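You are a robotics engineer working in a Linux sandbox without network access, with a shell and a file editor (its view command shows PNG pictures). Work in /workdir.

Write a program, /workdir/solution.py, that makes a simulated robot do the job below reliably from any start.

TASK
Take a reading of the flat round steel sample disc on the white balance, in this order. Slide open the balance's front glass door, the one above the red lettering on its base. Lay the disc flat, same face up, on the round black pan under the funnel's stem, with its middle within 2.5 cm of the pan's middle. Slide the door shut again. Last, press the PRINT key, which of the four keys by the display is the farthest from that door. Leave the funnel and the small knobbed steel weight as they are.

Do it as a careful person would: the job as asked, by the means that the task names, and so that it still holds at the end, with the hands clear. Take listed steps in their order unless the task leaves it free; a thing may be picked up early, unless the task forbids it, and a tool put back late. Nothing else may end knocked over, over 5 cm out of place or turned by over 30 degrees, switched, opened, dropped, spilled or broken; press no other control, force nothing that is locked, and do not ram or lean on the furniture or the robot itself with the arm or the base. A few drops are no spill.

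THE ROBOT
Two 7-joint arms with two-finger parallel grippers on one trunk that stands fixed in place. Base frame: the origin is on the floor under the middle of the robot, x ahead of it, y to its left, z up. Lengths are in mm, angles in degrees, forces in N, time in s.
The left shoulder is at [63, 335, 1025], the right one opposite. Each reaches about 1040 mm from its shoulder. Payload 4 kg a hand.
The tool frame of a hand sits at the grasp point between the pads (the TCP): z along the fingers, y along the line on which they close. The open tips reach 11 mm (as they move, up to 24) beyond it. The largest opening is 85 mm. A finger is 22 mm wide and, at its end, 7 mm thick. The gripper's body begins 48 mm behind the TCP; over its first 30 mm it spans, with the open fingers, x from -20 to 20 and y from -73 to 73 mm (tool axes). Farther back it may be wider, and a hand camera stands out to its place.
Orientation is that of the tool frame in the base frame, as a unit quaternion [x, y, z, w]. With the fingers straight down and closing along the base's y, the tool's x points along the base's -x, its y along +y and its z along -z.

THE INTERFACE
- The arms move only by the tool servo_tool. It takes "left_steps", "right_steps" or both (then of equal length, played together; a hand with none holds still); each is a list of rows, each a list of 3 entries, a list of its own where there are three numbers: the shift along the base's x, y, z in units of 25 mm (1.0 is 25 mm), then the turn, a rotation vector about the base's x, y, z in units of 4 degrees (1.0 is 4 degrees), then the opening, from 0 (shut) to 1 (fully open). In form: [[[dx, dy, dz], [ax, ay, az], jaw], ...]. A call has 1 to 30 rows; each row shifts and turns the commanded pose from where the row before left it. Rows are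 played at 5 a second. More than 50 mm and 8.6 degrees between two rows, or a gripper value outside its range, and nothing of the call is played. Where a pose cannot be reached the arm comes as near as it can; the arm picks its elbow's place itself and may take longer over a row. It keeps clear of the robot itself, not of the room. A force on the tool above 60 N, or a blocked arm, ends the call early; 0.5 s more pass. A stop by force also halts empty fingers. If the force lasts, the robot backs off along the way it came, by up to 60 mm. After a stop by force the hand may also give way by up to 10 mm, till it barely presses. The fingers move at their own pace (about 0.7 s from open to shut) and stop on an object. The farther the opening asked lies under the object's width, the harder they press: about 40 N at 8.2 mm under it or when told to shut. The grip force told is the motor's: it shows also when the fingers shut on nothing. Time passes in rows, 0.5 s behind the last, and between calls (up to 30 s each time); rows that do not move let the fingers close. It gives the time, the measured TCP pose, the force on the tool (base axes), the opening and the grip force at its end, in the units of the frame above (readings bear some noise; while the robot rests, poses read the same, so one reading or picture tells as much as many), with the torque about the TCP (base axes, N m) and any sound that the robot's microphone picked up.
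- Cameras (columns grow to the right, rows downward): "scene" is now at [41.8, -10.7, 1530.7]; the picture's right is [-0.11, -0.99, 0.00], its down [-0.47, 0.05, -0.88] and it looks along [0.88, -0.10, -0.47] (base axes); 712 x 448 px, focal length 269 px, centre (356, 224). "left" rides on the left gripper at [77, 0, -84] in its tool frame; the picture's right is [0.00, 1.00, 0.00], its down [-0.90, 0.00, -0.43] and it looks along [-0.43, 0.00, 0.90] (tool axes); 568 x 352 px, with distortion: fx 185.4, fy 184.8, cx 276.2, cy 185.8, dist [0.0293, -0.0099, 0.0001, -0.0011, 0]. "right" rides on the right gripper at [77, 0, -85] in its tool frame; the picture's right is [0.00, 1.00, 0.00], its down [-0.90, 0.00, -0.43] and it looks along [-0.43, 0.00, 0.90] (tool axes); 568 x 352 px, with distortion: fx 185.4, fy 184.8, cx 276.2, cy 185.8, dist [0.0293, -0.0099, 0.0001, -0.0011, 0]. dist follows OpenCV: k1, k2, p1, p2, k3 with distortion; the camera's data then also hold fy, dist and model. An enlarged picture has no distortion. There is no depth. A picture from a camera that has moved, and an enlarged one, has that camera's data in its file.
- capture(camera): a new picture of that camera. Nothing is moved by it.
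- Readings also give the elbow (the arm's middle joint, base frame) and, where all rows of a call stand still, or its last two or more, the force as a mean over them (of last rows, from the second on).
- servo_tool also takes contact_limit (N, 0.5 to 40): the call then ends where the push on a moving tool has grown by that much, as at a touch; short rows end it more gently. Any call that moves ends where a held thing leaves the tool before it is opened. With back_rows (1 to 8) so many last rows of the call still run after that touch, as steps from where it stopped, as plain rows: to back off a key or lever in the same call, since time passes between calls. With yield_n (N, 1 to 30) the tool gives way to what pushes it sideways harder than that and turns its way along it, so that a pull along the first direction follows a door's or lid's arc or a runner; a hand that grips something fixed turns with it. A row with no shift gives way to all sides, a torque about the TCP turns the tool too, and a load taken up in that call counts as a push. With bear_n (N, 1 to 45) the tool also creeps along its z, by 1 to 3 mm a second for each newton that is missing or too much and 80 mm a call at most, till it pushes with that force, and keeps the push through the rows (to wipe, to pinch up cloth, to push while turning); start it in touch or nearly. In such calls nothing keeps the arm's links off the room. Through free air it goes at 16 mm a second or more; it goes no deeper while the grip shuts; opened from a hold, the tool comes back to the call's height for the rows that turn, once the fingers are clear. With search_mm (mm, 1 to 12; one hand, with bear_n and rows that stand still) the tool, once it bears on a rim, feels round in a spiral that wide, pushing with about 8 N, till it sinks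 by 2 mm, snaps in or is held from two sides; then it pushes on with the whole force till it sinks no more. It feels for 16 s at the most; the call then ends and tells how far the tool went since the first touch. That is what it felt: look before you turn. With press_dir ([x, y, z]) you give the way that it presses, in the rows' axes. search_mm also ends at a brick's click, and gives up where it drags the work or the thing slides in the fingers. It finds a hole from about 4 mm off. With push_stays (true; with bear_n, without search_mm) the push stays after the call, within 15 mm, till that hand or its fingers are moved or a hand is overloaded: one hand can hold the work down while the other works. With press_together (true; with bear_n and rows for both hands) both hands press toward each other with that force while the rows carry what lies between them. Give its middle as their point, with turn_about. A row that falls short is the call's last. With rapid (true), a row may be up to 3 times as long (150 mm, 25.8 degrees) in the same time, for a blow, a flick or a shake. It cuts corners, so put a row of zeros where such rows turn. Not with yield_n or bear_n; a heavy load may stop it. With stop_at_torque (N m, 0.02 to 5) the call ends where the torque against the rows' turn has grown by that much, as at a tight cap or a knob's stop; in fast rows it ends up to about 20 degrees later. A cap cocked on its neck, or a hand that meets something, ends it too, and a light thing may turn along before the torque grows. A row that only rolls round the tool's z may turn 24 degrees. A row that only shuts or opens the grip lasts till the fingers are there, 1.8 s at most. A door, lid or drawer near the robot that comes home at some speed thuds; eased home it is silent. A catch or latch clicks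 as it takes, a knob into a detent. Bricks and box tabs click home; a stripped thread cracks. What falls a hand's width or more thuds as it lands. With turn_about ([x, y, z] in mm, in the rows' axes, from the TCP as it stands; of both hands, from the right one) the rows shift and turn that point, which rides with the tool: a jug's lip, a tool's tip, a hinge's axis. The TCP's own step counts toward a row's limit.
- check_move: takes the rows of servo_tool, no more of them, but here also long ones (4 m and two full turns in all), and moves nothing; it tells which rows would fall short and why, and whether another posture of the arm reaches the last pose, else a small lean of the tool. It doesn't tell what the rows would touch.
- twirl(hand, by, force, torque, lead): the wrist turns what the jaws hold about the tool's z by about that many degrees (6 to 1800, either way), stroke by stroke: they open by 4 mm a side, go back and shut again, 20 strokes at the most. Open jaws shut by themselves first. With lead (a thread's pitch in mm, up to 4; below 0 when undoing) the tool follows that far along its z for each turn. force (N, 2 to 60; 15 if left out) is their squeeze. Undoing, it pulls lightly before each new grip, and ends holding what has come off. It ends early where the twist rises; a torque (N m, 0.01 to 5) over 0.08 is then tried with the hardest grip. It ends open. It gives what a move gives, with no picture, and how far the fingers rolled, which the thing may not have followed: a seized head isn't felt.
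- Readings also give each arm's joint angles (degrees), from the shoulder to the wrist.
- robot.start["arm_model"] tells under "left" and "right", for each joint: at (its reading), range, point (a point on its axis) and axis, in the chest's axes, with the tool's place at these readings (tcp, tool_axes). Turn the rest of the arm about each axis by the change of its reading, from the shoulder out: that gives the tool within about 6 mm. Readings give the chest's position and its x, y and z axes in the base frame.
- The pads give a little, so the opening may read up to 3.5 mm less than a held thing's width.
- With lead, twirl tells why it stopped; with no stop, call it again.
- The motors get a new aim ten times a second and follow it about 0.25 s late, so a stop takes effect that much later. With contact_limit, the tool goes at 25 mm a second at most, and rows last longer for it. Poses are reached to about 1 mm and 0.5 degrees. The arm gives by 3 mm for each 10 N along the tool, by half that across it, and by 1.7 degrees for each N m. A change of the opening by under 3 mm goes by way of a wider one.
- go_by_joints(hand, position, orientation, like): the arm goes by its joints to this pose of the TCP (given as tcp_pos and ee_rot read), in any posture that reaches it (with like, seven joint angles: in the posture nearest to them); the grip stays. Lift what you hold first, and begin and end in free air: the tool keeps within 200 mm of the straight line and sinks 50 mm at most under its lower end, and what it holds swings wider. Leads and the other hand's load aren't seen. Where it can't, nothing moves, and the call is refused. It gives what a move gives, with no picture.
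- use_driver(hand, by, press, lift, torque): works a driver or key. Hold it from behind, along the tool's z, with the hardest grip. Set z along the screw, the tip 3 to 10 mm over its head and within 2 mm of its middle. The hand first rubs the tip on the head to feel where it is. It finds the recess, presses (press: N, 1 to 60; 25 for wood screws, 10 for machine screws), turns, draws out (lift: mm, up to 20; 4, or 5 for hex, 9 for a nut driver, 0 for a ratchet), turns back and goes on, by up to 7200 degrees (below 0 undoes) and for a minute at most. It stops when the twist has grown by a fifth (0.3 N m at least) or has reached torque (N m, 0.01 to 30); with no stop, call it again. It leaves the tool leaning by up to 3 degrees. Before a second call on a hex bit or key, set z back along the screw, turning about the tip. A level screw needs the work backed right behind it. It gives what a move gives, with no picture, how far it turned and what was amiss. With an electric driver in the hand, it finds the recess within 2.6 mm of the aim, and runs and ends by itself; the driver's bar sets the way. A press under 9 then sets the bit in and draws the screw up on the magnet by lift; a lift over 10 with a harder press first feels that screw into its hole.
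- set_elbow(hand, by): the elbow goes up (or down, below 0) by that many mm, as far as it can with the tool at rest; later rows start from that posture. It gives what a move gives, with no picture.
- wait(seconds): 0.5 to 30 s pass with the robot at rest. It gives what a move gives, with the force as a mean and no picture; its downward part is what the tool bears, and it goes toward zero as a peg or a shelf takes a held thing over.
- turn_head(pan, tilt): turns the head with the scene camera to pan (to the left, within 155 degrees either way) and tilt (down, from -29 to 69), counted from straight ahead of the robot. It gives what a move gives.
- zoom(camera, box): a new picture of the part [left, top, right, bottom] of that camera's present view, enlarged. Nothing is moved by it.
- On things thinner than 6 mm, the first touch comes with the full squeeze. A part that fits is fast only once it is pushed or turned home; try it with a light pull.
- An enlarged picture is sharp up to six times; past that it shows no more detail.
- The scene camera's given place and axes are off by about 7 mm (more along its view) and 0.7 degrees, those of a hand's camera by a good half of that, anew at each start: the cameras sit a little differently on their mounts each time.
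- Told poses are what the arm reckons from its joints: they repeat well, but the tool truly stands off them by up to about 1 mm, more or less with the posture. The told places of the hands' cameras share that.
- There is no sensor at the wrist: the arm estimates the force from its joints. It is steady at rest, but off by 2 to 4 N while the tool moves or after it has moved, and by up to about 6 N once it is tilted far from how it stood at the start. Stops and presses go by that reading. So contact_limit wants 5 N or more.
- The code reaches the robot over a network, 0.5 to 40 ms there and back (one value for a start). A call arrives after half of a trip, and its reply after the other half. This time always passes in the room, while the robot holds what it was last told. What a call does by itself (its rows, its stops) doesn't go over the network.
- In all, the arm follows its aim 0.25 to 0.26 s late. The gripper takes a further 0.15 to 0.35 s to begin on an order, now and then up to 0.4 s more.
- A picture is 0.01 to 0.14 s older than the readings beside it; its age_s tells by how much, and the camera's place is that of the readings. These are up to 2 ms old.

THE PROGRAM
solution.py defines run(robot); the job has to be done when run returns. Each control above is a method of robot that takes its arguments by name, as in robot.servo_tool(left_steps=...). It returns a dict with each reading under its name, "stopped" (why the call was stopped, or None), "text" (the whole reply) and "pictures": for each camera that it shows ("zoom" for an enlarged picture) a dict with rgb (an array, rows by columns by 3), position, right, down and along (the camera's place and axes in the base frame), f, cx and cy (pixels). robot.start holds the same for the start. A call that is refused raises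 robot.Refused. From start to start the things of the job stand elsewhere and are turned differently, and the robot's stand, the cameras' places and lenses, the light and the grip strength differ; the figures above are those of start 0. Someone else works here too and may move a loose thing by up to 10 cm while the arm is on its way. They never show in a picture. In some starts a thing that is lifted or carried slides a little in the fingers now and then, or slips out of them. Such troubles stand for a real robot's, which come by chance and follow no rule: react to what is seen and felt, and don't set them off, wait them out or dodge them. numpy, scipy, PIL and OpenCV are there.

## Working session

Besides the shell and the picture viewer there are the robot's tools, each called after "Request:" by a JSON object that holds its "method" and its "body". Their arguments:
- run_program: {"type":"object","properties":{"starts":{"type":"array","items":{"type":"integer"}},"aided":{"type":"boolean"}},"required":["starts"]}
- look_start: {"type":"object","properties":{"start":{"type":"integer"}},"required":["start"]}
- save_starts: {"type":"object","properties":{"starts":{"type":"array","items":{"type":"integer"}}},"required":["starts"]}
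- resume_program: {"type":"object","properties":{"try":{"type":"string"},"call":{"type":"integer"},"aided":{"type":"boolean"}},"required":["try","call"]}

Start 0 reads:
clock: 0.0
left_tcp_pos: [360.6, 106.2, 1199.9]
left_ee_rot: [0.0, 1.0, 0.0, 0.0]
left_force: [0.0, 0.0, 0.0]
left_ft_torque: [0.0, 0.0, 0.0]
left_grip_width: 85.0
left_grip_force: 0.0
left_joint angles: [30.8, 9.6, -7.3, 67.7, 1.2, 102.7, 142.3]
left_elbow: [122.1, 299.2, 1440.1]
right_tcp_pos: [346.2, -147.4, 1200.1]
right_ee_rot: [0.001, 1.0, 0.0, 0.0]
right_force: [0.0, 0.0, 0.0]
right_ft_torque: [0.0, 0.0, 0.0]
right_grip_width: 85.0
right_grip_force: 0.1
right_joint angles: [31.7, 4.4, -0.6, 73.6, 0.0, 102.0, 147.6]
right_elbow: [89.8, -318.1, 1443.9]
chest position: [-0.1, 0.1, 1024.8]
chest axes: [[1.0, -0.0002, 0.0], [0.0002, 1.0, 0.0], [0.0, 0.0, 1.0]]
head pan, tilt: [-6.2, 28.0]
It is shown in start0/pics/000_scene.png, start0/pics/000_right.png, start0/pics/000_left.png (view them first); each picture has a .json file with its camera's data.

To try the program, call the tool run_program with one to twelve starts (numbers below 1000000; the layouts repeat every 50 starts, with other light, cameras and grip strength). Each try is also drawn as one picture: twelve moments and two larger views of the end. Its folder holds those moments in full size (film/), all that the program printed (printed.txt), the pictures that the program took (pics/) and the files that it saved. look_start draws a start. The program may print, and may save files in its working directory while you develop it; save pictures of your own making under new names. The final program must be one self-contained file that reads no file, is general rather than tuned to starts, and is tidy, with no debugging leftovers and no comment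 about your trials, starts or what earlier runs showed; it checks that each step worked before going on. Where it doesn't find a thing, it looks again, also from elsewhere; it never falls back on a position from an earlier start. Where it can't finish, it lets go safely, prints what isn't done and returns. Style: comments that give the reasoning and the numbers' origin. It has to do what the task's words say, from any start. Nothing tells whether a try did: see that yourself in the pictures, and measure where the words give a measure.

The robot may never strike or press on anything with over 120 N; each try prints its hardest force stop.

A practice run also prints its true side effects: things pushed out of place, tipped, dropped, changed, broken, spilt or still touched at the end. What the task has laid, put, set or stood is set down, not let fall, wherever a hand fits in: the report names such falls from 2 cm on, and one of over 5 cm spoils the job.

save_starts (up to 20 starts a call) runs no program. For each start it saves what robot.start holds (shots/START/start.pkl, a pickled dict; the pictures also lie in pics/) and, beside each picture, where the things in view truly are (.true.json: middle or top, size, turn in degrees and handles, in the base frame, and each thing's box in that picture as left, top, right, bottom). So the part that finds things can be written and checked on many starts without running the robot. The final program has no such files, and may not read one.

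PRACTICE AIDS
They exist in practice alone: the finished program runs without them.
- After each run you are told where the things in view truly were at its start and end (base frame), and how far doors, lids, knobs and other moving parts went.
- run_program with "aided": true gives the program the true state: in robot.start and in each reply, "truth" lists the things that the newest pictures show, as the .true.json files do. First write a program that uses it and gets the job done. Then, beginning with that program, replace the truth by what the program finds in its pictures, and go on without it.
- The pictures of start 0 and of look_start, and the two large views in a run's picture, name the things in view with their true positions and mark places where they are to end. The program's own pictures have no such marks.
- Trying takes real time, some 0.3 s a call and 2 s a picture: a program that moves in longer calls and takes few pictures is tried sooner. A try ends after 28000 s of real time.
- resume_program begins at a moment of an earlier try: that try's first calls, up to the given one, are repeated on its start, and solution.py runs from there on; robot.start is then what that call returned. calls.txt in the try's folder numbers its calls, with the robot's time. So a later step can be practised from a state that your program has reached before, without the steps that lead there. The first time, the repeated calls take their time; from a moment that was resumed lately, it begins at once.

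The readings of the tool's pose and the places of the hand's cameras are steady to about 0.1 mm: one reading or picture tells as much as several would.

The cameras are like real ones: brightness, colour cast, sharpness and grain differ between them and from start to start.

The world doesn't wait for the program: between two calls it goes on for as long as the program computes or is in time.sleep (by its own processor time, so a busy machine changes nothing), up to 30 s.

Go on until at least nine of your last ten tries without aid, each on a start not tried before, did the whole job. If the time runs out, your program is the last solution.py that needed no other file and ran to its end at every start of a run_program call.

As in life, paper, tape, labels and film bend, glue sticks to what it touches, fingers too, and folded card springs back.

```bash
cd /workdir && ls -laR . | head -50 && cat start0/pics/*.json
```

```text
.:
total 16
drwxr-xr-x  4 agent agent 4096 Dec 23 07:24 .
drwxr-xr-x 22 root  root  4096 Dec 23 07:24 ..
drwxr-xr-x  2 agent agent 4096 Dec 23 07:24 pics
drwxr-xr-x  3 agent agent 4096 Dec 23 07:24 start0

./pics:
total 8
drwxr-xr-x 2 agent agent 4096 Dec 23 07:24 .
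drwxr-xr-x 4 agent agent 4096 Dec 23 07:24 ..

./start0:
total 12
drwxr-xr-x 3 agent agent 4096 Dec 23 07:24 .
drwxr-xr-x 4 agent agent 4096 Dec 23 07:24 ..
drwxr-xr-x 2 agent agent 4096 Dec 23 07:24 pics

./start0/pics:
total 900
drwxr-xr-x 2 agent agent   4096 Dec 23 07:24 .
drwxr-xr-x 3 agent agent   4096 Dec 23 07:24 ..
-rw-r--r-- 1 agent agent    268 Jan  1  1970 000_left.json
-rw-r--r-- 1 agent agent 224701 Jan  1  1970 000_left.png
-rw-r--r-- 1 agent agent    272 Jan  1  1970 000_right.json
-rw-r--r-- 1 agent agent 265478 Jan  1  1970 000_right.png
-rw-r--r-- 1 agent agent    196 Jan  1  1970 000_scene.json
-rw-r--r-- 1 agent agent 406568 Jan  1  1970 000_scene.png
{"position": [284.2, 106.7, 1282.9], "right": [0.0013, 1.0, 0.0], "down": [0.903, -0.0011, 0.4298], "along": [0.4298, -0.0005, -0.903], "f": 185.4, "cx": 276.2, "cy": 185.8, "fy": 184.8, "dist": [0.0293, -0.0099, 0.0001, -0.0011, 0], "model": "radial", "age_s": 0.141}{"position": [269.1, -147.1, 1285.8], "right": [0.001, 1.0, 0.0011], "down": [0.9033, -0.0014, 0.4291], "along": [0.4291, 0.0006, -0.9033], "f": 185.4, "cx": 276.2, "cy": 185.8, "fy": 184.8, "dist": [0.0293, -0.0099, 0.0001, -0.0011, 0], "model": "radial", "age_s": 0.128}{"position": [41.8, -10.7, 1530.7], "right": [-0.1082, -0.9941, 0.0], "down": [-0.4672, 0.0509, -0.8827], "along": [0.8775, -0.0955, -0.4699], "f": 269.3, "cx": 356.0, "cy": 224.0, "age_s": 0.114}
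```

View /workdir/start0/pics/000_scene.png

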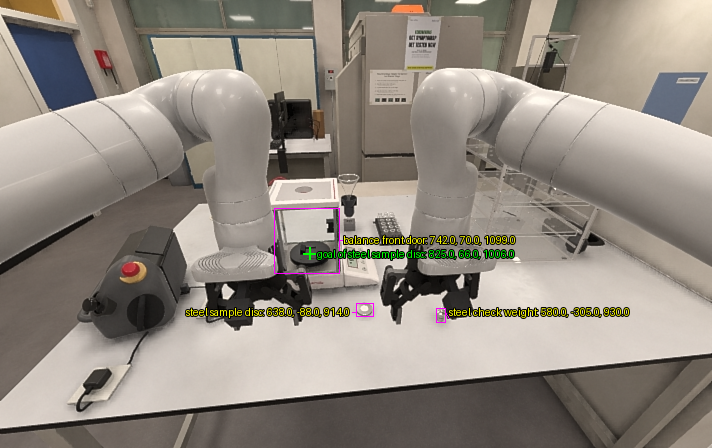

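View /workdir/start0/pics/000_right.png

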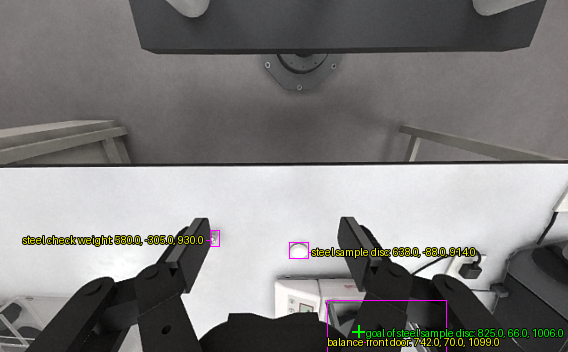

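View /workdir/start0/pics/000_left.png

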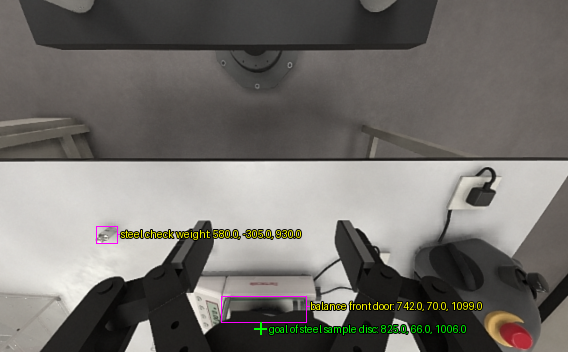

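Request:
{"method": "save_starts", "body": {"starts": [0,1,2,3,4,5,6,7,8,9,10,11,12,13,14,15,16,17,18,19]}}

```text
shots/0: start.pkl, pics/000_scene.true.json, pics/000_right.true.json, pics/000_left.true.json
shots/1: start.pkl, pics/000_scene.true.json, pics/000_right.true.json, pics/000_left.true.json
shots/2: start.pkl, pics/000_scene.true.json, pics/000_right.true.json, pics/000_left.true.json
shots/3: start.pkl, pics/000_scene.true.json, pics/000_right.true.json, pics/000_left.true.json
shots/4: start.pkl, pics/000_scene.true.json, pics/000_right.true.json, pics/000_left.true.json
shots/5: start.pkl, pics/000_scene.true.json, pics/000_right.true.json, pics/000_left.true.json
shots/6: start.pkl, pics/000_scene.true.json, pics/000_right.true.json, pics/000_left.true.json
shots/7: start.pkl, pics/000_scene.true.json, pics/000_right.true.json, pics/000_left.true.json
shots/8: start.pkl, pics/000_scene.true.json, pics/000_right.true.json, pics/000_left.true.json
shots/9: start.pkl, pics/000_scene.true.json, pics/000_right.true.json, pics/000_left.true.json
shots/10: start.pkl, pics/000_scene.true.json, pics/000_right.true.json, pics/000_left.true.json
shots/11: start.pkl, pics/000_scene.true.json, pics/000_right.true.json, pics/000_left.true.json
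shots/12: start.pkl, pics/000_scene.true.json, pics/000_right.true.json, pics/000_left.true.json
shots/13: start.pkl, pics/000_scene.true.json, pics/000_right.true.json, pics/000_left.true.json
shots/14: start.pkl, pics/000_scene.true.json, pics/000_right.true.json, pics/000_left.true.json
shots/15: start.pkl, pics/000_scene.true.json, pics/000_right.true.json, pics/000_left.true.json
shots/16: start.pkl, pics/000_scene.true.json, pics/000_right.true.json, pics/000_left.true.json
shots/17: start.pkl, pics/000_scene.true.json, pics/000_right.true.json, pics/000_left.true.json
shots/18: start.pkl, pics/000_scene.true.json, pics/000_right.true.json, pics/000_left.true.json
shots/19: start.pkl, pics/000_scene.true.json, pics/000_right.true.json, pics/000_left.true.json
```

```bash
cd /workdir && nproc && free -g && python3 -c "import cv2, numpy, scipy, PIL; print(cv2.__version__, numpy.__version__, scipy.__version__, PIL.__version__)"; python3 --version; pip list 2>/dev/null | head -50
```

```text
2
               total        used        free      shared  buff/cache   available
Mem:               3           0           3           0           0           3
Swap:              0           0           0
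4.12.0 2.3.5 1.16.1 12.3.0
Python 3.13.15
```

```bash
cd /workdir && ls shots/0 shots/0/pics && cat shots/0/pics/000_scene.true.json && python3 -c "
import pickle
d=pickle.load(open('shots/0/start.pkl','rb'))
for k,v in d.items():
    if k=='pictures':
        for c,p in v.items(): print(c,{a:(b if a!='rgb' else b.shape) for a,b in p.items()})
    else: print(repr(k),v)
"
```

```text
shots/0:
pics
start.pkl

shots/0/pics:
000_left.json
000_left.png
000_left.true.json
000_right.json
000_right.png
000_right.true.json
000_scene.json
000_scene.png
000_scene.true.json
{"time_s": 0.0, "things": [{"name": "balance front door", "centre": [742.0, 70.0, 1099.0], "handles": [[733.0, -12.0, 1090.0]], "moves": "slides", "axis": [0.0, 1.0, 0.0], "now": 0.0, "shut_open": [0.0, 160.0], "box": [274, 208, 339, 273]}, {"name": "steel sample disc", "centre": [638.0, -88.0, 914.0], "size": [50.0, 50.0, 8.0], "yaw": 7.0, "tilt": 0, "foot_top_z": [910.0, 918.0], "box": [356, 303, 373, 316]}, {"name": "middle of the weighing pan", "top": [825.0, 66.0, 1006.0], "size": [52.0, 52.0], "yaw": -90.0}, {"name": "steel check weight", "centre": [580.0, -305.0, 930.0], "size": [22.0, 22.0, 40.0], "yaw": -90.0, "tilt": 0, "foot_top_z": [910.0, 950.0], "box": [436, 308, 445, 322]}]}'stopped' None
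'text' clock: 0.0
left_tcp_pos: [360.6, 106.2, 1199.9]
left_ee_rot: [0.0, 1.0, 0.0, 0.0]
left_force: [0.0, 0.0, 0.0]
left_ft_torque: [0.0, 0.0, 0.0]
left_grip_width: 85.0
left_grip_force: 0.0
left_joint angles: [30.8, 9.6, -7.3, 67.7, 1.2, 102.7, 142.3]
left_elbow: [122.1, 299.2, 1440.1]
right_tcp_pos: [346.2, -147.4, 1200.1]
right_ee_rot: [0.001, 1.0, 0.0, 0.0]
right_force: [0.0, 0.0, 0.0]
right_ft_torque: [0.0, 0.0, 0.0]
right_grip_width: 85.0
right_grip_force: 0.1
right_joint angles: [31.7, 4.4, -0.6, 73.6, 0.0, 102.0, 147.6]
right_elbow: [89.8, -318.1, 1443.9]
chest position: [-0.1, 0.1, 1024.8]
chest axes: [[1.0, -0.0002, 0.0], [0.0002, 1.0, 0.0], [0.0, 0.0, 1.0]]
head pan, tilt: [-6.2, 28.0]
'clock' 0.0
'left_tcp_pos' [360.6, 106.2, 1199.9]
'left_ee_rot' [0.0, 1.0, 0.0, 0.0]
'left_force' [0.0, 0.0, 0.0]
'left_ft_torque' [0.0, 0.0, 0.0]
'left_grip_width' 85.0
'left_grip_force' 0.0
'left_joint angles' [30.8, 9.6, -7.3, 67.7, 1.2, 102.7, 142.3]
'left_elbow' [122.1, 299.2, 1440.1]
'right_tcp_pos' [346.2, -147.4, 1200.1]
'right_ee_rot' [0.001, 1.0, 0.0, 0.0]
'right_force' [0.0, 0.0, 0.0]
'right_ft_torque' [0.0, 0.0, 0.0]
'right_grip_width' 85.0
'right_grip_force' 0.1
'right_joint angles' [31.7, 4.4, -0.6, 73.6, 0.0, 102.0, 147.6]
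'right_elbow' [89.8, -318.1, 1443.9]
'chest position' [-0.1, 0.1, 1024.8]
'chest axes' [[1.0, -0.0002, 0.0], [0.0002, 1.0, 0.0], [0.0, 0.0, 1.0]]
'head pan, tilt' [-6.2, 28.0]
scene {'position': array([  41.8,  -10.7, 1530.7]), 'right': array([-0.1082, -0.9941,  0.    ]), 'down': array([-0.4672,  0.0509, -0.8827]), 'along': array([ 0.8775, -0.0955, -0.4699]), 'f': 269.3, 'cx': 356.0, 'cy': 224.0, 'age_s': 0.114, 'rgb': (448, 712, 3)}
right {'position': array([ 269.1, -147.1, 1285.8]), 'right': array([0.001 , 1.    , 0.0011]), 'down': array([ 0.9033, -0.0014,  0.4291]), 'along': array([ 4.291e-01,  6.000e-04, -9.033e-01]), 'f': 185.4, 'cx': 276.2, 'cy': 185.8, 'fy': 184.8, 'dist': array([ 0.0293, -0.0099,  0.0001, -0.0011,  0.    ]), 'model': 'radial', 'age_s': 0.128, 'rgb': (352, 568, 3)}
left {'position': array([ 284.2,  106.7, 1282.9]), 'right': array([0.0013, 1.    , 0.    ]), 'down': array([ 0.903 , -0.0011,  0.4298]), 'along': array([ 4.298e-01, -5.000e-04, -9.030e-01]), 'f': 185.4, 'cx': 276.2, 'cy': 185.8, 'fy': 184.8, 'dist': array([ 0.0293, -0.0099,  0.0001, -0.0011,  0.    ]), 'model': 'radial', 'age_s': 0.141, 'rgb': (352, 568, 3)}
'arm_model' {'left': {'at': [30.79, 9.6, -7.33, 67.71, 1.22, 102.74, 142.29], 'range': [[-175.0, 175.0], [-126.0, 126.0], [-175.0, 175.0], [2.0, 145.0], [-175.0, 175.0], [-117.0, 117.0], [-175.0, 175.0]], 'point': [[60.0, 330.0, -128.4], [62.8, 334.6, 0.0], [96.1, 322.1, 207.4], [122.4, 299.2, 415.0], [279.2, 169.7, 461.2], [360.8, 106.3, 484.6], [360.7, 106.1, 317.1]], 'axis': [[0.0, 0.0, -1.0], [0.5119, 0.859, 0.0], [0.1432, -0.0853, 0.986], [0.6158, 0.7876, -0.0213], [0.7712, -0.597, 0.2209], [0.6122, 0.7907, -0.0004], [0.0001, -0.0006, -1.0]], 'slides': [False, False, False, False, False, False, False], 'tcp': [360.7, 106.0, 175.1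], 'tool_axes': [[-1.0, 0.0007, -0.0001], [0.0007, 1.0, -0.0006], [0.0001, -0.0006, -1.0]]}, 'right': {'at': [31.7, 4.38, -0.64, 73.63, 0.0, 101.99, 147.61], 'range': [[-175.0, 175.0], [-126.0, 126.0], [-175.0, 175.0], [2.0, 145.0], [-175.0, 175.0], [-117.0, 117.0], [-175.0, 175.0]], 'point': [[60.0, -330.0, -128.4], [62.8, -334.6, 0.0], [79.9, -331.5, 209.8], [90.1, -317.7, 419.5], [259.0, -203.3, 462.8], [346.4, -147.7, 484.8], [346.3, -147.5, 317.4]], 'axis': [[0.0, 0.0, 1.0], [-0.5255, 0.8508, 0.0], [-0.065, -0.0402, -0.9971], [-0.535, 0.8449, 0.0009], [-0.8265, -0.5232, -0.2077], [-0.535, 0.8449, 0.0008], [0.0004, -0.0007, 1.0]], 'slides': [False, False, False, False, False, False, False], 'tcp': [346.2, -147.4, 175.3], 'tool_axes': [[-1.0, 0.0008, 0.0004], [0.0008, 1.0, 0.0007], [-0.0004, 0.0007, -1.0]]}}
```

Request:
{"method": "save_starts", "body": {"starts": [20,21,22,23,24,25,26,27,28,29]}}

```text
shots/20: start.pkl, pics/000_scene.true.json, pics/000_right.true.json, pics/000_left.true.json
shots/21: start.pkl, pics/000_scene.true.json, pics/000_right.true.json, pics/000_left.true.json
shots/22: start.pkl, pics/000_scene.true.json, pics/000_right.true.json, pics/000_left.true.json
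shots/23: start.pkl, pics/000_scene.true.json, pics/000_right.true.json, pics/000_left.true.json
shots/24: start.pkl, pics/000_scene.true.json, pics/000_right.true.json, pics/000_left.true.json
shots/25: start.pkl, pics/000_scene.true.json, pics/000_right.true.json, pics/000_left.true.json
shots/26: start.pkl, pics/000_scene.true.json, pics/000_right.true.json, pics/000_left.true.json
shots/27: start.pkl, pics/000_scene.true.json, pics/000_right.true.json, pics/000_left.true.json
shots/28: start.pkl, pics/000_scene.true.json, pics/000_right.true.json, pics/000_left.true.json
shots/29: start.pkl, pics/000_scene.true.json, pics/000_right.true.json, pics/000_left.true.json
```

```bash
cd /workdir && cat > summ.py <<'EOF'
import json,pickle,glob,os,numpy as np
for s in sorted(int(x) for x in os.listdir('shots')):
    th={}
    for c in ['scene','left','right']:
        for t in json.load(open(f'shots/{s}/pics/000_{c}.true.json'))['things']: th[t['name']]=t
    d=pickle.load(open(f'shots/{s}/start.pkl','rb'))
    D=th.get('balance front door',{});S=th.get('steel sample disc',{});P=th.get('middle of the weighing pan',{});W=th.get('steel check weight',{})
    ax=D.get('axis',[0,0,0])
    print(s,'door',D.get('centre'),'h',D.get('handles'),'ang',round(np.degrees(np.arctan2(-ax[0],ax[1])),1),D.get('shut_open'),D.get('now'),'disc',S.get('centre'),S.get('size'),'pan',P.get('top'),P.get('yaw'),'w',W.get('centre'),'head',d['head pan, tilt'],'chest',d['chest position'], set(th)-{'balance front door','steel sample disc','middle of the weighing pan','steel check weight'})
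EOF
python3 summ.py
python3 - <<'EOF'
from PIL import Image
import os
for k in range(0,30,6):
    im=Image.new('RGB',(712*2,448*3))
    for i in range(6):
        im.paste(Image.open(f'/workdir/shots/{k+i}/pics/000_scene.png'),((i%2)*712,(i//2)*448))
    im.save(f'/workdir/pics/m{k}.png')
EOF
```

```text
0 door [742.0, 70.0, 1099.0] h [[733.0, -12.0, 1090.0]] ang -0.0 [0.0, 160.0] 0.0 disc [638.0, -88.0, 914.0] [50.0, 50.0, 8.0] pan [825.0, 66.0, 1006.0] -90.0 w [580.0, -305.0, 930.0] head [-6.2, 28.0] chest [-0.1, 0.1, 1024.8] set()
1 door [492.0, 120.0, 1099.0] h [[483.0, 38.0, 1090.0]] ang -0.0 [0.0, 160.0] 0.0 disc [218.0, -47.0, 914.0] [50.0, 50.0, 8.0] pan [575.0, 116.0, 1006.0] -90.0 w [284.0, -200.0, 930.0] head [11.3, 49.9] chest [0.1, -0.1, 1025.0] {'balance tare key', 'analytical balance plug', 'balance print key', 'analytical balance', 'red stop button', 'analytical balance cord', 'weighing pan', 'balance far door', 'balance data plug', 'balance calibrate key', 'grey data lead', 'balance power key'}Traceback (most recent call last):
  File "/workdir/summ.py", line 9, in <module>
    print(s,'door',D.get('centre'),'h',D.get('handles'),'ang',round(np.degrees(np.arctan2(-ax[0],ax[1])),1),D.get('shut_open'),D.get('now'),'disc',S.get('centre'),S.get('size'),'pan',P.get('top'),P.get('yaw'),'w',W.get('centre'),'head',d['head pan, tilt'],'chest',d['chest position'], set(th)-{'balance front door','steel sample disc','middle of the weighing pan','steel check weight'})
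                                                                                                                                                                                                                                            ~^^^^^^^^^^^^^^^^^^
KeyError: 'head pan, tilt'
```

View /workdir/pics/m0.png

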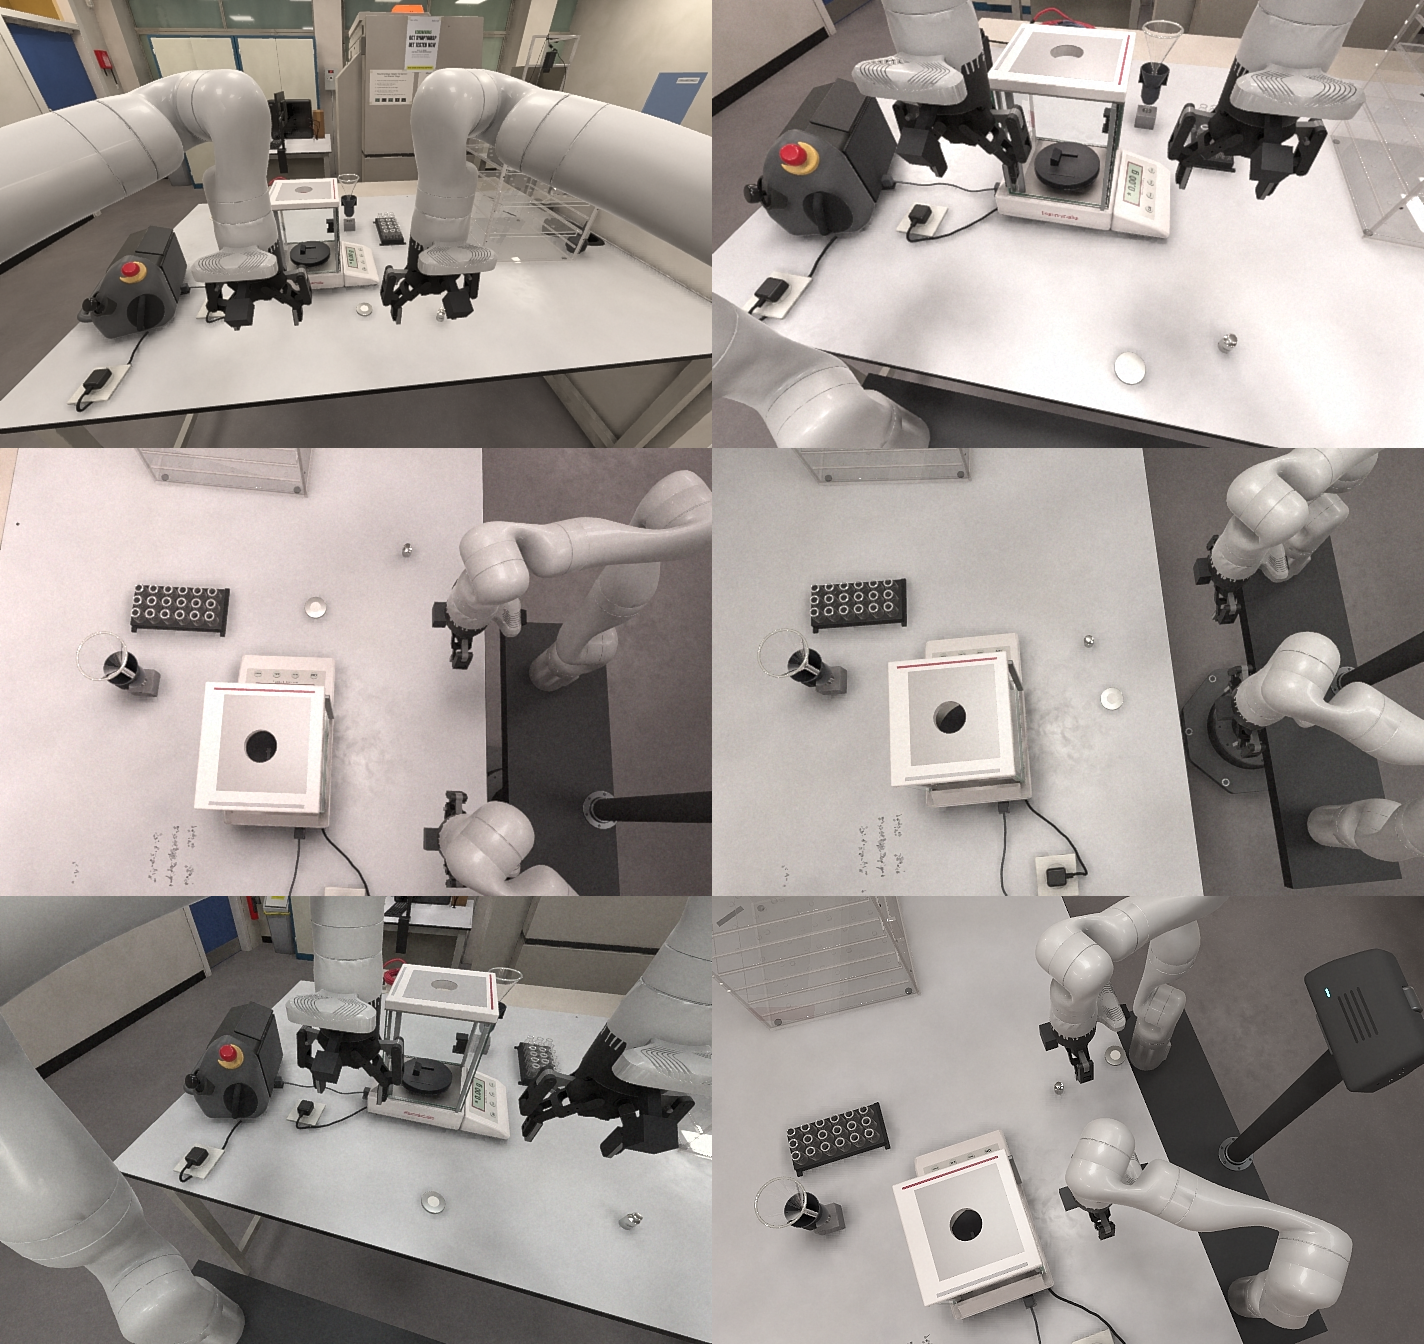

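```bash
cd /workdir && cat > summ.py <<'EOF'
import json,pickle,glob,os,numpy as np
for s in sorted(int(x) for x in os.listdir('shots')):
    th={}
    for f in glob.glob(f'shots/{s}/pics/000_*.true.json'):
        for t in json.load(open(f))['things']: th[t['name']]=t
    d=pickle.load(open(f'shots/{s}/start.pkl','rb'))
    D=th.get('balance front door',{});S=th.get('steel sample disc',{});P=th.get('middle of the weighing pan',{});W=th.get('steel check weight',{})
    ax=D.get('axis',[0,0,0])
    I=lambda v: None if v is None else [int(x) for x in v]
    print(s,'door',I(D.get('centre')),'ang',round(np.degrees(np.arctan2(-ax[0],ax[1])),1),'disc',I(S.get('centre')),'pan',I(P.get('top')),'w',I(W.get('centre')),'head',d.get('head pan, tilt'),'chest',I(d.get('chest position')),'cam',I(d['pictures']['scene']['position']),d['pictures']['scene']['f'],'L',I(d['left_tcp_pos']),'R',I(d['right_tcp_pos']))
EOF
python3 summ.py; python3 -c "
import json
for t in json.load(open('shots/1/pics/000_scene.true.json'))['things']: print(t)
"
```

```text
0 door [742, 70, 1099] ang -0.0 disc [638, -88, 914] pan [825, 66, 1006] w [580, -305, 930] head [-6.2, 28.0] chest [0, 0, 1024] cam [41, -10, 1530] 269.3 L [360, 106, 1199] R [346, -147, 1200]
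1 door [492, 120, 1099] ang -0.0 disc [218, -47, 914] pan [575, 116, 1006] w [284, -200, 930] head [11.3, 49.9] chest [0, 0, 1025] cam [24, 16, 1495] 350.1 L [322, 193, 1200] R [360, -108, 1200]
2 door [592, -80, 1099] ang -0.0 disc [635, -424, 914] pan [675, -84, 1006] w [430, -566, 930] head None chest [0, 0, 1024] cam [530, 37, 2251] 615.4 L [370, 63, 1200] R [360, -285, 1200]
3 door [742, 70, 1099] ang -0.0 disc [542, 13, 914] pan [825, 66, 1006] w [580, -119, 930] head None chest [0, 0, 1024] cam [635, 255, 2249] 615.4 L [357, 116, 1200] R [358, -109, 1200]
4 door [592, 20, 1099] ang -0.0 disc [370, -42, 914] pan [675, 16, 1006] w [430, -419, 930] head [16.1, 46.0] chest [0, 0, 1024] cam [26, 23, 1501] 296.2 L [353, 131, 1199] R [339, -162, 1199]
5 door [492, 20, 1099] ang -0.0 disc [176, -291, 914] pan [575, 16, 1006] w [330, -254, 930] head None chest [0, 0, 1024] cam [463, 201, 2261] 615.4 L [372, 54, 1200] R [317, -201, 1242]
6 door [492, 120, 1099] ang -0.0 disc [180, 68, 914] pan [575, 116, 1006] w [330, -80, 930] head [17.0, 53.2] chest [0, 0, 1024] cam [19, 23, 1491] 270.9 L [323, 193, 1199] R [370, -67, 1200]
7 door [842, 170, 1099] ang -0.0 disc [708, -232, 914] pan None w None head None chest [0, 0, 1025] cam [823, 260, 1895] 518.4 L [338, 164, 1224] R [363, -100, 1200]
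8 door [592, 120, 1099] ang -0.0 disc [273, 105, 914] pan [675, 116, 1006] w [430, -139, 930] head [-7.1, 50.4] chest [0, 0, 1024] cam [25, -10, 1495] 286.9 L [333, 173, 1200] R [359, -111, 1200]
9 door [592, 20, 1099] ang -0.0 disc [451, 29, 914] pan [675, 16, 1006] w [465, -300, 930] head [14.7, 40.6] chest [0, 0, 1024] cam [31, 23, 1509] 275.7 L [355, 124, 1200] R [345, -149, 1200]
10 door [492, 70, 1099] ang -0.0 disc [435, -86, 914] pan [575, 66, 1006] w [330, -160, 930] head None chest [0, 0, 1024] cam [470, 99, 1867] 615.4 L [348, 142, 1199] R [352, -130, 1200]
11 door [492, 120, 1099] ang -0.0 disc [268, -44, 914] pan None w [330, -116, 930] head None chest [0, 0, 1025] cam [476, 179, 1912] 615.4 L [327, 185, 1200] R [360, -107, 1200]
12 door [642, 70, 1099] ang -0.0 disc [347, -178, 914] pan [725, 66, 1006] w [480, -411, 930] head [-11.5, 41.3] chest [0, 0, 1024] cam [32, -17, 1508] 325.8 L [352, 131, 1224] R [325, -188, 1199]
13 door [592, 120, 1099] ang -0.0 disc [515, -232, 914] pan None w [430, -326, 930] head None chest [0, 0, 1024] cam [540, 242, 2033] 615.4 L [315, 570, 1200] R [347, -145, 1200]
14 door [592, 20, 1099] ang -0.0 disc [275, 110, 914] pan [675, 16, 1006] w [430, -111, 930] head [-4.6, 48.4] chest [0, 0, 1024] cam [27, -6, 1498] 321.2 L [356, 119, 1200] R [352, -132, 1200]
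15 door [692, 120, 1099] ang -0.0 disc [442, -147, 914] pan [775, 116, 1006] w [477, -200, 930] head [5.7, 47.0] chest [0, 0, 1024] cam [28, 8, 1500] 306.5 L [329, 183, 1200] R [360, -109, 1199]
16 door [542, 70, 1099] ang -0.0 disc [442, -424, 914] pan [625, 66, 1006] w [380, -403, 930] head [-17.5, 44.1] chest [0, 0, 1024] cam [27, -26, 1504] 328.1 L [359, 111, 1233] R [378, -262, 1200]
17 door [542, 120, 1099] ang -0.0 disc [487, -294, 914] pan [625, 116, 1006] w [380, -317, 930] head [8.7, 41.9] chest [0, 0, 1024] cam [32, 13, 1507] 312.6 L [353, 129, 1233] R [334, -171, 1200]
18 door [492, 120, 1099] ang -0.0 disc [425, 22, 914] pan [575, 116, 1006] w [330, -48, 930] head [13.5, 42.8] chest [0, 0, 1024] cam [30, 20, 1506] 290.1 L [332, 175, 1199] R [365, -89, 1224]
19 door [592, 120, 1099] ang -0.0 disc [472, -160, 914] pan None w [353, -200, 930] head None chest [0, 0, 1024] cam [601, 222, 2007] 525.5 L [309, 574, 1199] R [339, -161, 1200]
20 door [742, 70, 1099] ang -0.0 disc [488, -120, 914] pan None w [580, -426, 930] head None chest [0, 0, 1024] cam [720, 176, 2266] 615.4 L [357, 116, 1199] R [329, -182, 1200]
21 door [492, 20, 1099] ang -0.0 disc [232, -182, 914] pan [575, 16, 1006] w [295, -300, 930] head None chest [0, 0, 1024] cam [394, 125, 2283] 615.4 L [365, 90, 1230] R [321, -195, 1199]
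22 door [592, 120, 1099] ang -0.0 disc [490, -84, 914] pan [675, 116, 1006] w [430, -44, 930] head None chest [0, 0, 1024] cam [567, 195, 1857] 615.4 L [341, 157, 1200] R [358, -114, 1200]
23 door [492, 120, 1099] ang -0.0 disc [188, 62, 914] pan [575, 116, 1006] w [363, -200, 930] head None chest [0, 0, 1024] cam [460, 256, 2290] 615.4 L [320, 197, 1200] R [358, -115, 1200]
24 door [792, 120, 1099] ang -0.0 disc [624, -149, 914] pan [875, 116, 1006] w None head [5.0, 44.7] chest [0, 0, 1024] cam [31, 7, 1503] 266.7 L [336, 167, 1200] R [355, -124, 1199]
25 door [792, 120, 1099] ang -0.0 disc [681, -113, 914] pan [875, 116, 1006] w [630, -319, 930] head None chest [0, 0, 1024] cam [543, -767, 1263] 596.6 L [353, 129, 1199] R [359, -109, 1199]
26 door [792, 120, 1099] ang -0.0 disc [725, -121, 914] pan [875, 116, 1006] w [630, -47, 930] head [-10.2, 40.8] chest [0, 0, 1024] cam [33, -16, 1509] 309.1 L [346, 145, 1199] R [353, -127, 1200]
27 door [692, 120, 1099] ang -0.0 disc [572, -141, 914] pan [775, 116, 1006] w [448, -200, 930] head [-8.1, 30.5] chest [0, 0, 1024] cam [40, -13, 1526] 323.4 L [336, 169, 1200] R [361, -103, 1200]
28 door [592, 120, 1099] ang -0.0 disc [285, -148, 914] pan [675, 116, 1006] w [430, -102, 930] head None chest [0, 0, 1024] cam [124, -785, 1314] 586.6 L [344, 152, 1229] R [352, -132, 1200]
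29 door [542, 70, 1099] ang -0.0 disc [480, 133, 914] pan [625, 66, 1006] w [458, -250, 930] head None chest [0, 0, 1024] cam [466, 216, 2210] 615.4 L [346, 145, 1200] R [358, -114, 1200]
{'name': 'balance front door', 'centre': [492.0, 120.0, 1099.0], 'handles': [[483.0, 38.0, 1090.0]], 'moves': 'slides', 'axis': [0.0, 1.0, 0.0], 'now': 0.0, 'shut_open': [0.0, 160.0], 'box': [279, 91, 407, 211]}
{'name': 'steel sample disc', 'centre': [218.0, -47.0, 914.0], 'size': [50.0, 50.0, 8.0], 'yaw': -98.0, 'tilt': 0, 'foot_top_z': [910.0, 918.0], 'box': [402, 352, 434, 385]}
{'name': 'middle of the weighing pan', 'top': [575.0, 116.0, 1006.0], 'size': [52.0, 52.0], 'yaw': -90.0}
{'name': 'balance print key', 'centre': [647.0, -55.0, 959.0], 'handles': [[647.0, -56.0, 961.0]], 'moves': 'slides', 'axis': [0.0, 0.28, -0.96], 'now': -0.0, 'shut_open': [0.0, 2.0], 'box': [436, 167, 443, 173]}
{'name': 'balance power key', 'centre': [527.0, -55.0, 959.0], 'handles': [[527.0, -56.0, 961.0]], 'moves': 'slides', 'axis': [0.0, 0.28, -0.96], 'now': -0.0, 'shut_open': [0.0, 2.0], 'box': [433, 206, 441, 213]}
{'name': 'steel check weight', 'centre': [284.0, -200.0, 930.0], 'size': [22.0, 22.0, 40.0], 'yaw': -90.0, 'tilt': 0, 'foot_top_z': [910.0, 950.0], 'box': [506, 333, 526, 354]}
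{'name': 'balance tare key', 'centre': [567.0, -55.0, 959.0], 'handles': [[567.0, -56.0, 961.0]], 'moves': 'slides', 'axis': [0.0, 0.28, -0.96], 'now': -0.0, 'shut_open': [0.0, 2.0], 'box': [434, 192, 442, 199]}
{'name': 'weighing pan', 'centre': [587.0, 129.0, 998.0], 'moves': 'slides', 'axis': [0.0, 0.0, -1.0], 'now': 0.0, 'shut_open': [0.0, 3.0], 'box': [322, 141, 388, 191]}
{'name': 'analytical balance cord', 'centre': [428.0, 352.0, 919.0], 'corners': [[495.0, 263.0, 930.0], [415.0, 420.0, 933.0], [384.0, 421.0, 921.0], [495.0, 263.0, 930.0]], 'top_z': 939.0, 'box': [194, 207, 286, 243]}
{'name': 'analytical balance', 'centre': [587.0, 92.0, 1072.0], 'size': [388.0, 210.0, 324.0], 'yaw': -90.0, 'tilt': 0, 'foot_top_z': [910.0, 1234.0], 'box': [276, 23, 458, 239]}
{'name': 'balance data plug', 'centre': [542.0, 274.0, 941.0], 'size': [20.0, 20.0, 22.0], 'yaw': -90.0, 'tilt': 0, 'foot_top_z': [930.0, 952.0], 'box': [282, 182, 289, 194]}
{'name': 'balance calibrate key', 'centre': [607.0, -55.0, 959.0], 'handles': [[607.0, -56.0, 961.0]], 'moves': 'slides', 'axis': [0.0, 0.28, -0.96], 'now': -0.0, 'shut_open': [0.0, 2.0], 'box': [435, 179, 443, 186]}
{'name': 'analytical balance plug', 'centre': [445.0, 420.0, 922.0], 'size': [36.0, 40.0, 43.0], 'yaw': -90.0, 'tilt': 0, 'foot_top_z': [900.0, 943.0], 'box': [196, 204, 220, 227]}
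{'name': 'red stop button', 'centre': [387.0, 555.0, 1117.0], 'handles': [[386.0, 554.0, 1119.0]], 'moves': 'slides', 'axis': [0.47, 0.34, -0.81], 'now': 0.0, 'shut_open': [0.0, 5.0], 'box': [68, 144, 95, 167]}
{'name': 'balance far door', 'centre': [684.0, 117.0, 1089.0], 'handles': [[699.0, 50.0, 1041.0]], 'moves': 'slides', 'axis': [0.0, 1.0, 0.0], 'now': 0.0, 'shut_open': [0.0, 160.0], 'box': [320, 56, 399, 147]}
{'name': 'grey data lead', 'centre': [546.0, 406.0, 920.0], 'corners': [[542.0, 284.0, 938.0], [526.0, 529.0, 932.0], [526.0, 529.0, 932.0], [542.0, 284.0, 938.0]], 'top_z': 938.0, 'box': [180, 180, 282, 192]}
```

Request:
{"method": "save_starts", "body": {"starts": [30,31,32,33,34,35,36,37,38,39,40,41,42,43,44,45,46,47,48,49]}}

```text
shots/30: start.pkl, pics/000_scene.true.json, pics/000_right.true.json, pics/000_left.true.json
shots/31: start.pkl, pics/000_scene.true.json, pics/000_right.true.json, pics/000_left.true.json
shots/32: start.pkl, pics/000_scene.true.json, pics/000_right.true.json, pics/000_left.true.json
shots/33: start.pkl, pics/000_scene.true.json, pics/000_right.true.json, pics/000_left.true.json
shots/34: start.pkl, pics/000_scene.true.json, pics/000_right.true.json, pics/000_left.true.json
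shots/35: start.pkl, pics/000_scene.true.json, pics/000_right.true.json, pics/000_left.true.json
shots/36: start.pkl, pics/000_scene.true.json, pics/000_right.true.json, pics/000_left.true.json
shots/37: start.pkl, pics/000_scene.true.json, pics/000_right.true.json, pics/000_left.true.json
shots/38: start.pkl, pics/000_scene.true.json, pics/000_right.true.json, pics/000_left.true.json
shots/39: start.pkl, pics/000_scene.true.json, pics/000_right.true.json, pics/000_left.true.json
shots/40: start.pkl, pics/000_scene.true.json, pics/000_right.true.json, pics/000_left.true.json
shots/41: start.pkl, pics/000_scene.true.json, pics/000_right.true.json, pics/000_left.true.json
shots/42: start.pkl, pics/000_scene.true.json, pics/000_right.true.json, pics/000_left.true.json
shots/43: start.pkl, pics/000_scene.true.json, pics/000_right.true.json, pics/000_left.true.json
shots/44: start.pkl, pics/000_scene.true.json, pics/000_right.true.json, pics/000_left.true.json
shots/45: start.pkl, pics/000_scene.true.json, pics/000_right.true.json, pics/000_left.true.json
shots/46: start.pkl, pics/000_scene.true.json, pics/000_right.true.json, pics/000_left.true.json
shots/47: start.pkl, pics/000_scene.true.json, pics/000_right.true.json, pics/000_left.true.json
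shots/48: start.pkl, pics/000_scene.true.json, pics/000_right.true.json, pics/000_left.true.json
shots/49: start.pkl, pics/000_scene.true.json, pics/000_right.true.json, pics/000_left.true.json
```

```bash
cd /workdir && python3 summ.py | tail -20; python3 - <<'EOF'
from PIL import Image
import os
for k in range(0,50,12):
    im=Image.new('RGB',(534*3,336*4))
    for i in range(12):
        if k+i<50: im.paste(Image.open(f'/workdir/shots/{k+i}/pics/000_scene.png').resize((534,336),Image.LANCZOS),((i%3)*534,(i//3)*336))
    im.save(f'/workdir/pics/m{k}.png')
EOF
```

```text
30 door [492, 120, 1099] ang -0.0 disc [409, -65, 914] pan [575, 116, 1006] w [330, -367, 930] head None chest [0, 0, 1024] cam [437, 212, 2208] 615.4 L [347, 145, 1200] R [363, -97, 1199]
31 door [542, 170, 1099] ang -0.0 disc [410, 112, 914] pan [625, 166, 1006] w [311, -150, 930] head [18.4, 43.0] chest [0, 0, 1024] cam [28, 28, 1506] 334.2 L [371, 270, 1200] R [372, -51, 1200]
32 door [592, 120, 1099] ang -0.0 disc [456, 16, 914] pan [675, 116, 1006] w [430, -77, 930] head [-2.7, 42.4] chest [0, 0, 1024] cam [33, -4, 1507] 314.1 L [294, 590, 1199] R [359, -109, 1199]
33 door [642, 70, 1099] ang -0.0 disc [575, -15, 914] pan [725, 66, 1006] w [437, -250, 930] head [6.3, 43.6] chest [0, 0, 1024] cam [31, 9, 1505] 271.1 L [339, 162, 1200] R [341, -159, 1200]
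34 door [742, 70, 1099] ang -0.0 disc [434, -142, 914] pan [825, 66, 1006] w [580, -366, 930] head None chest [0, 0, 1024] cam [731, 233, 2285] 615.4 L [341, 157, 1199] R [344, -151, 1199]
35 door [542, 70, 1099] ang -0.0 disc [471, 27, 914] pan [625, 66, 1006] w [380, -113, 930] head [15.4, 48.9] chest [0, 0, 1024] cam [24, 22, 1497] 294.2 L [334, 170, 1200] R [341, -158, 1200]
36 door [792, 120, 1099] ang -0.0 disc [578, -184, 914] pan [875, 116, 1006] w None head [-11.5, 39.3] chest [0, 0, 1024] cam [34, -18, 1512] 288.9 L [352, 129, 1199] R [346, -145, 1199]
37 door [492, 120, 1099] ang -0.0 disc [342, -22, 914] pan [575, 116, 1006] w [330, -281, 930] head [13.6, 42.7] chest [0, 0, 1024] cam [30, 21, 1506] 291.6 L [343, 154, 1226] R [355, -123, 1199]
38 door [642, 70, 1099] ang -0.0 disc [383, 174, 914] pan [725, 66, 1006] w [480, -86, 930] head [-3.0, 43.4] chest [0, 0, 1024] cam [32, -4, 1505] 285.7 L [327, 186, 1200] R [345, -148, 1200]
39 door [492, 120, 1099] ang -0.0 disc [327, -428, 914] pan [575, 116, 1006] w [330, -360, 930] head [-12.7, 53.7] chest [0, 0, 1024] cam [20, -17, 1490] 334.4 L [332, 549, 1199] R [339, -162, 1200]
40 door [542, 70, 1099] ang -0.0 disc [441, -128, 914] pan None w [380, -91, 930] head None chest [0, 0, 1024] cam [507, 201, 2220] 615.4 L [338, 163, 1199] R [341, -157, 1200]
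41 door [692, 20, 1099] ang -0.0 disc [498, 26, 914] pan [775, 16, 1006] w [402, -300, 930] head None chest [0, 0, 1024] cam [707, 151, 2269] 615.4 L [345, 149, 1200] R [353, -127, 1200]
42 door [492, 120, 1099] ang -0.0 disc [220, 211, 914] pan None w [330, -130, 930] head None chest [0, 0, 1024] cam [443, 186, 1948] 615.4 L [373, 268, 1200] R [368, -76, 1199]
43 door [492, 170, 1099] ang -0.0 disc [220, -91, 914] pan [575, 166, 1006] w [183, -150, 930] head None chest [0, 0, 1024] cam [450, 273, 2265] 615.4 L [316, 202, 1243] R [364, -93, 1227]
44 door [492, 120, 1099] ang -0.0 disc [214, 14, 914] pan [575, 116, 1006] w [330, -334, 930] head [10.0, 50.6] chest [0, 0, 1024] cam [24, 14, 1494] 352.6 L [336, 165, 1200] R [368, -74, 1199]
45 door [592, 120, 1099] ang -0.0 disc [339, -169, 914] pan [675, 116, 1006] w [430, -345, 930] head [0.9, 40.3] chest [0, 0, 1024] cam [35, 1, 1510] 301.3 L [338, 165, 1200] R [348, -141, 1199]
46 door [642, 70, 1099] ang -0.0 disc [459, 243, 914] pan [725, 66, 1006] w [480, -63, 930] head None chest [0, 0, 1024] cam [599, 136, 1939] 615.4 L [335, 169, 1221] R [364, -90, 1200]
47 door [742, 70, 1099] ang -0.0 disc [479, -68, 914] pan [825, 66, 1006] w [580, -130, 930] head [-3.4, 39.0] chest [0, 0, 1024] cam [35, -5, 1512] 305.8 L [347, 146, 1200] R [330, -179, 1225]
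48 door [692, 120, 1099] ang -0.0 disc [430, -174, 914] pan [775, 116, 1006] w [530, -237, 930] head None chest [0, 0, 1024] cam [701, 206, 2041] 414.8 L [310, 574, 1200] R [348, -141, 1200]
49 door [592, 20, 1099] ang -0.0 disc [325, -26, 914] pan [675, 16, 1006] w [378, -300, 930] head None chest [0, 0, 1024] cam [569, 68, 2293] 615.4 L [362, 100, 1200] R [322, -193, 1200]
```

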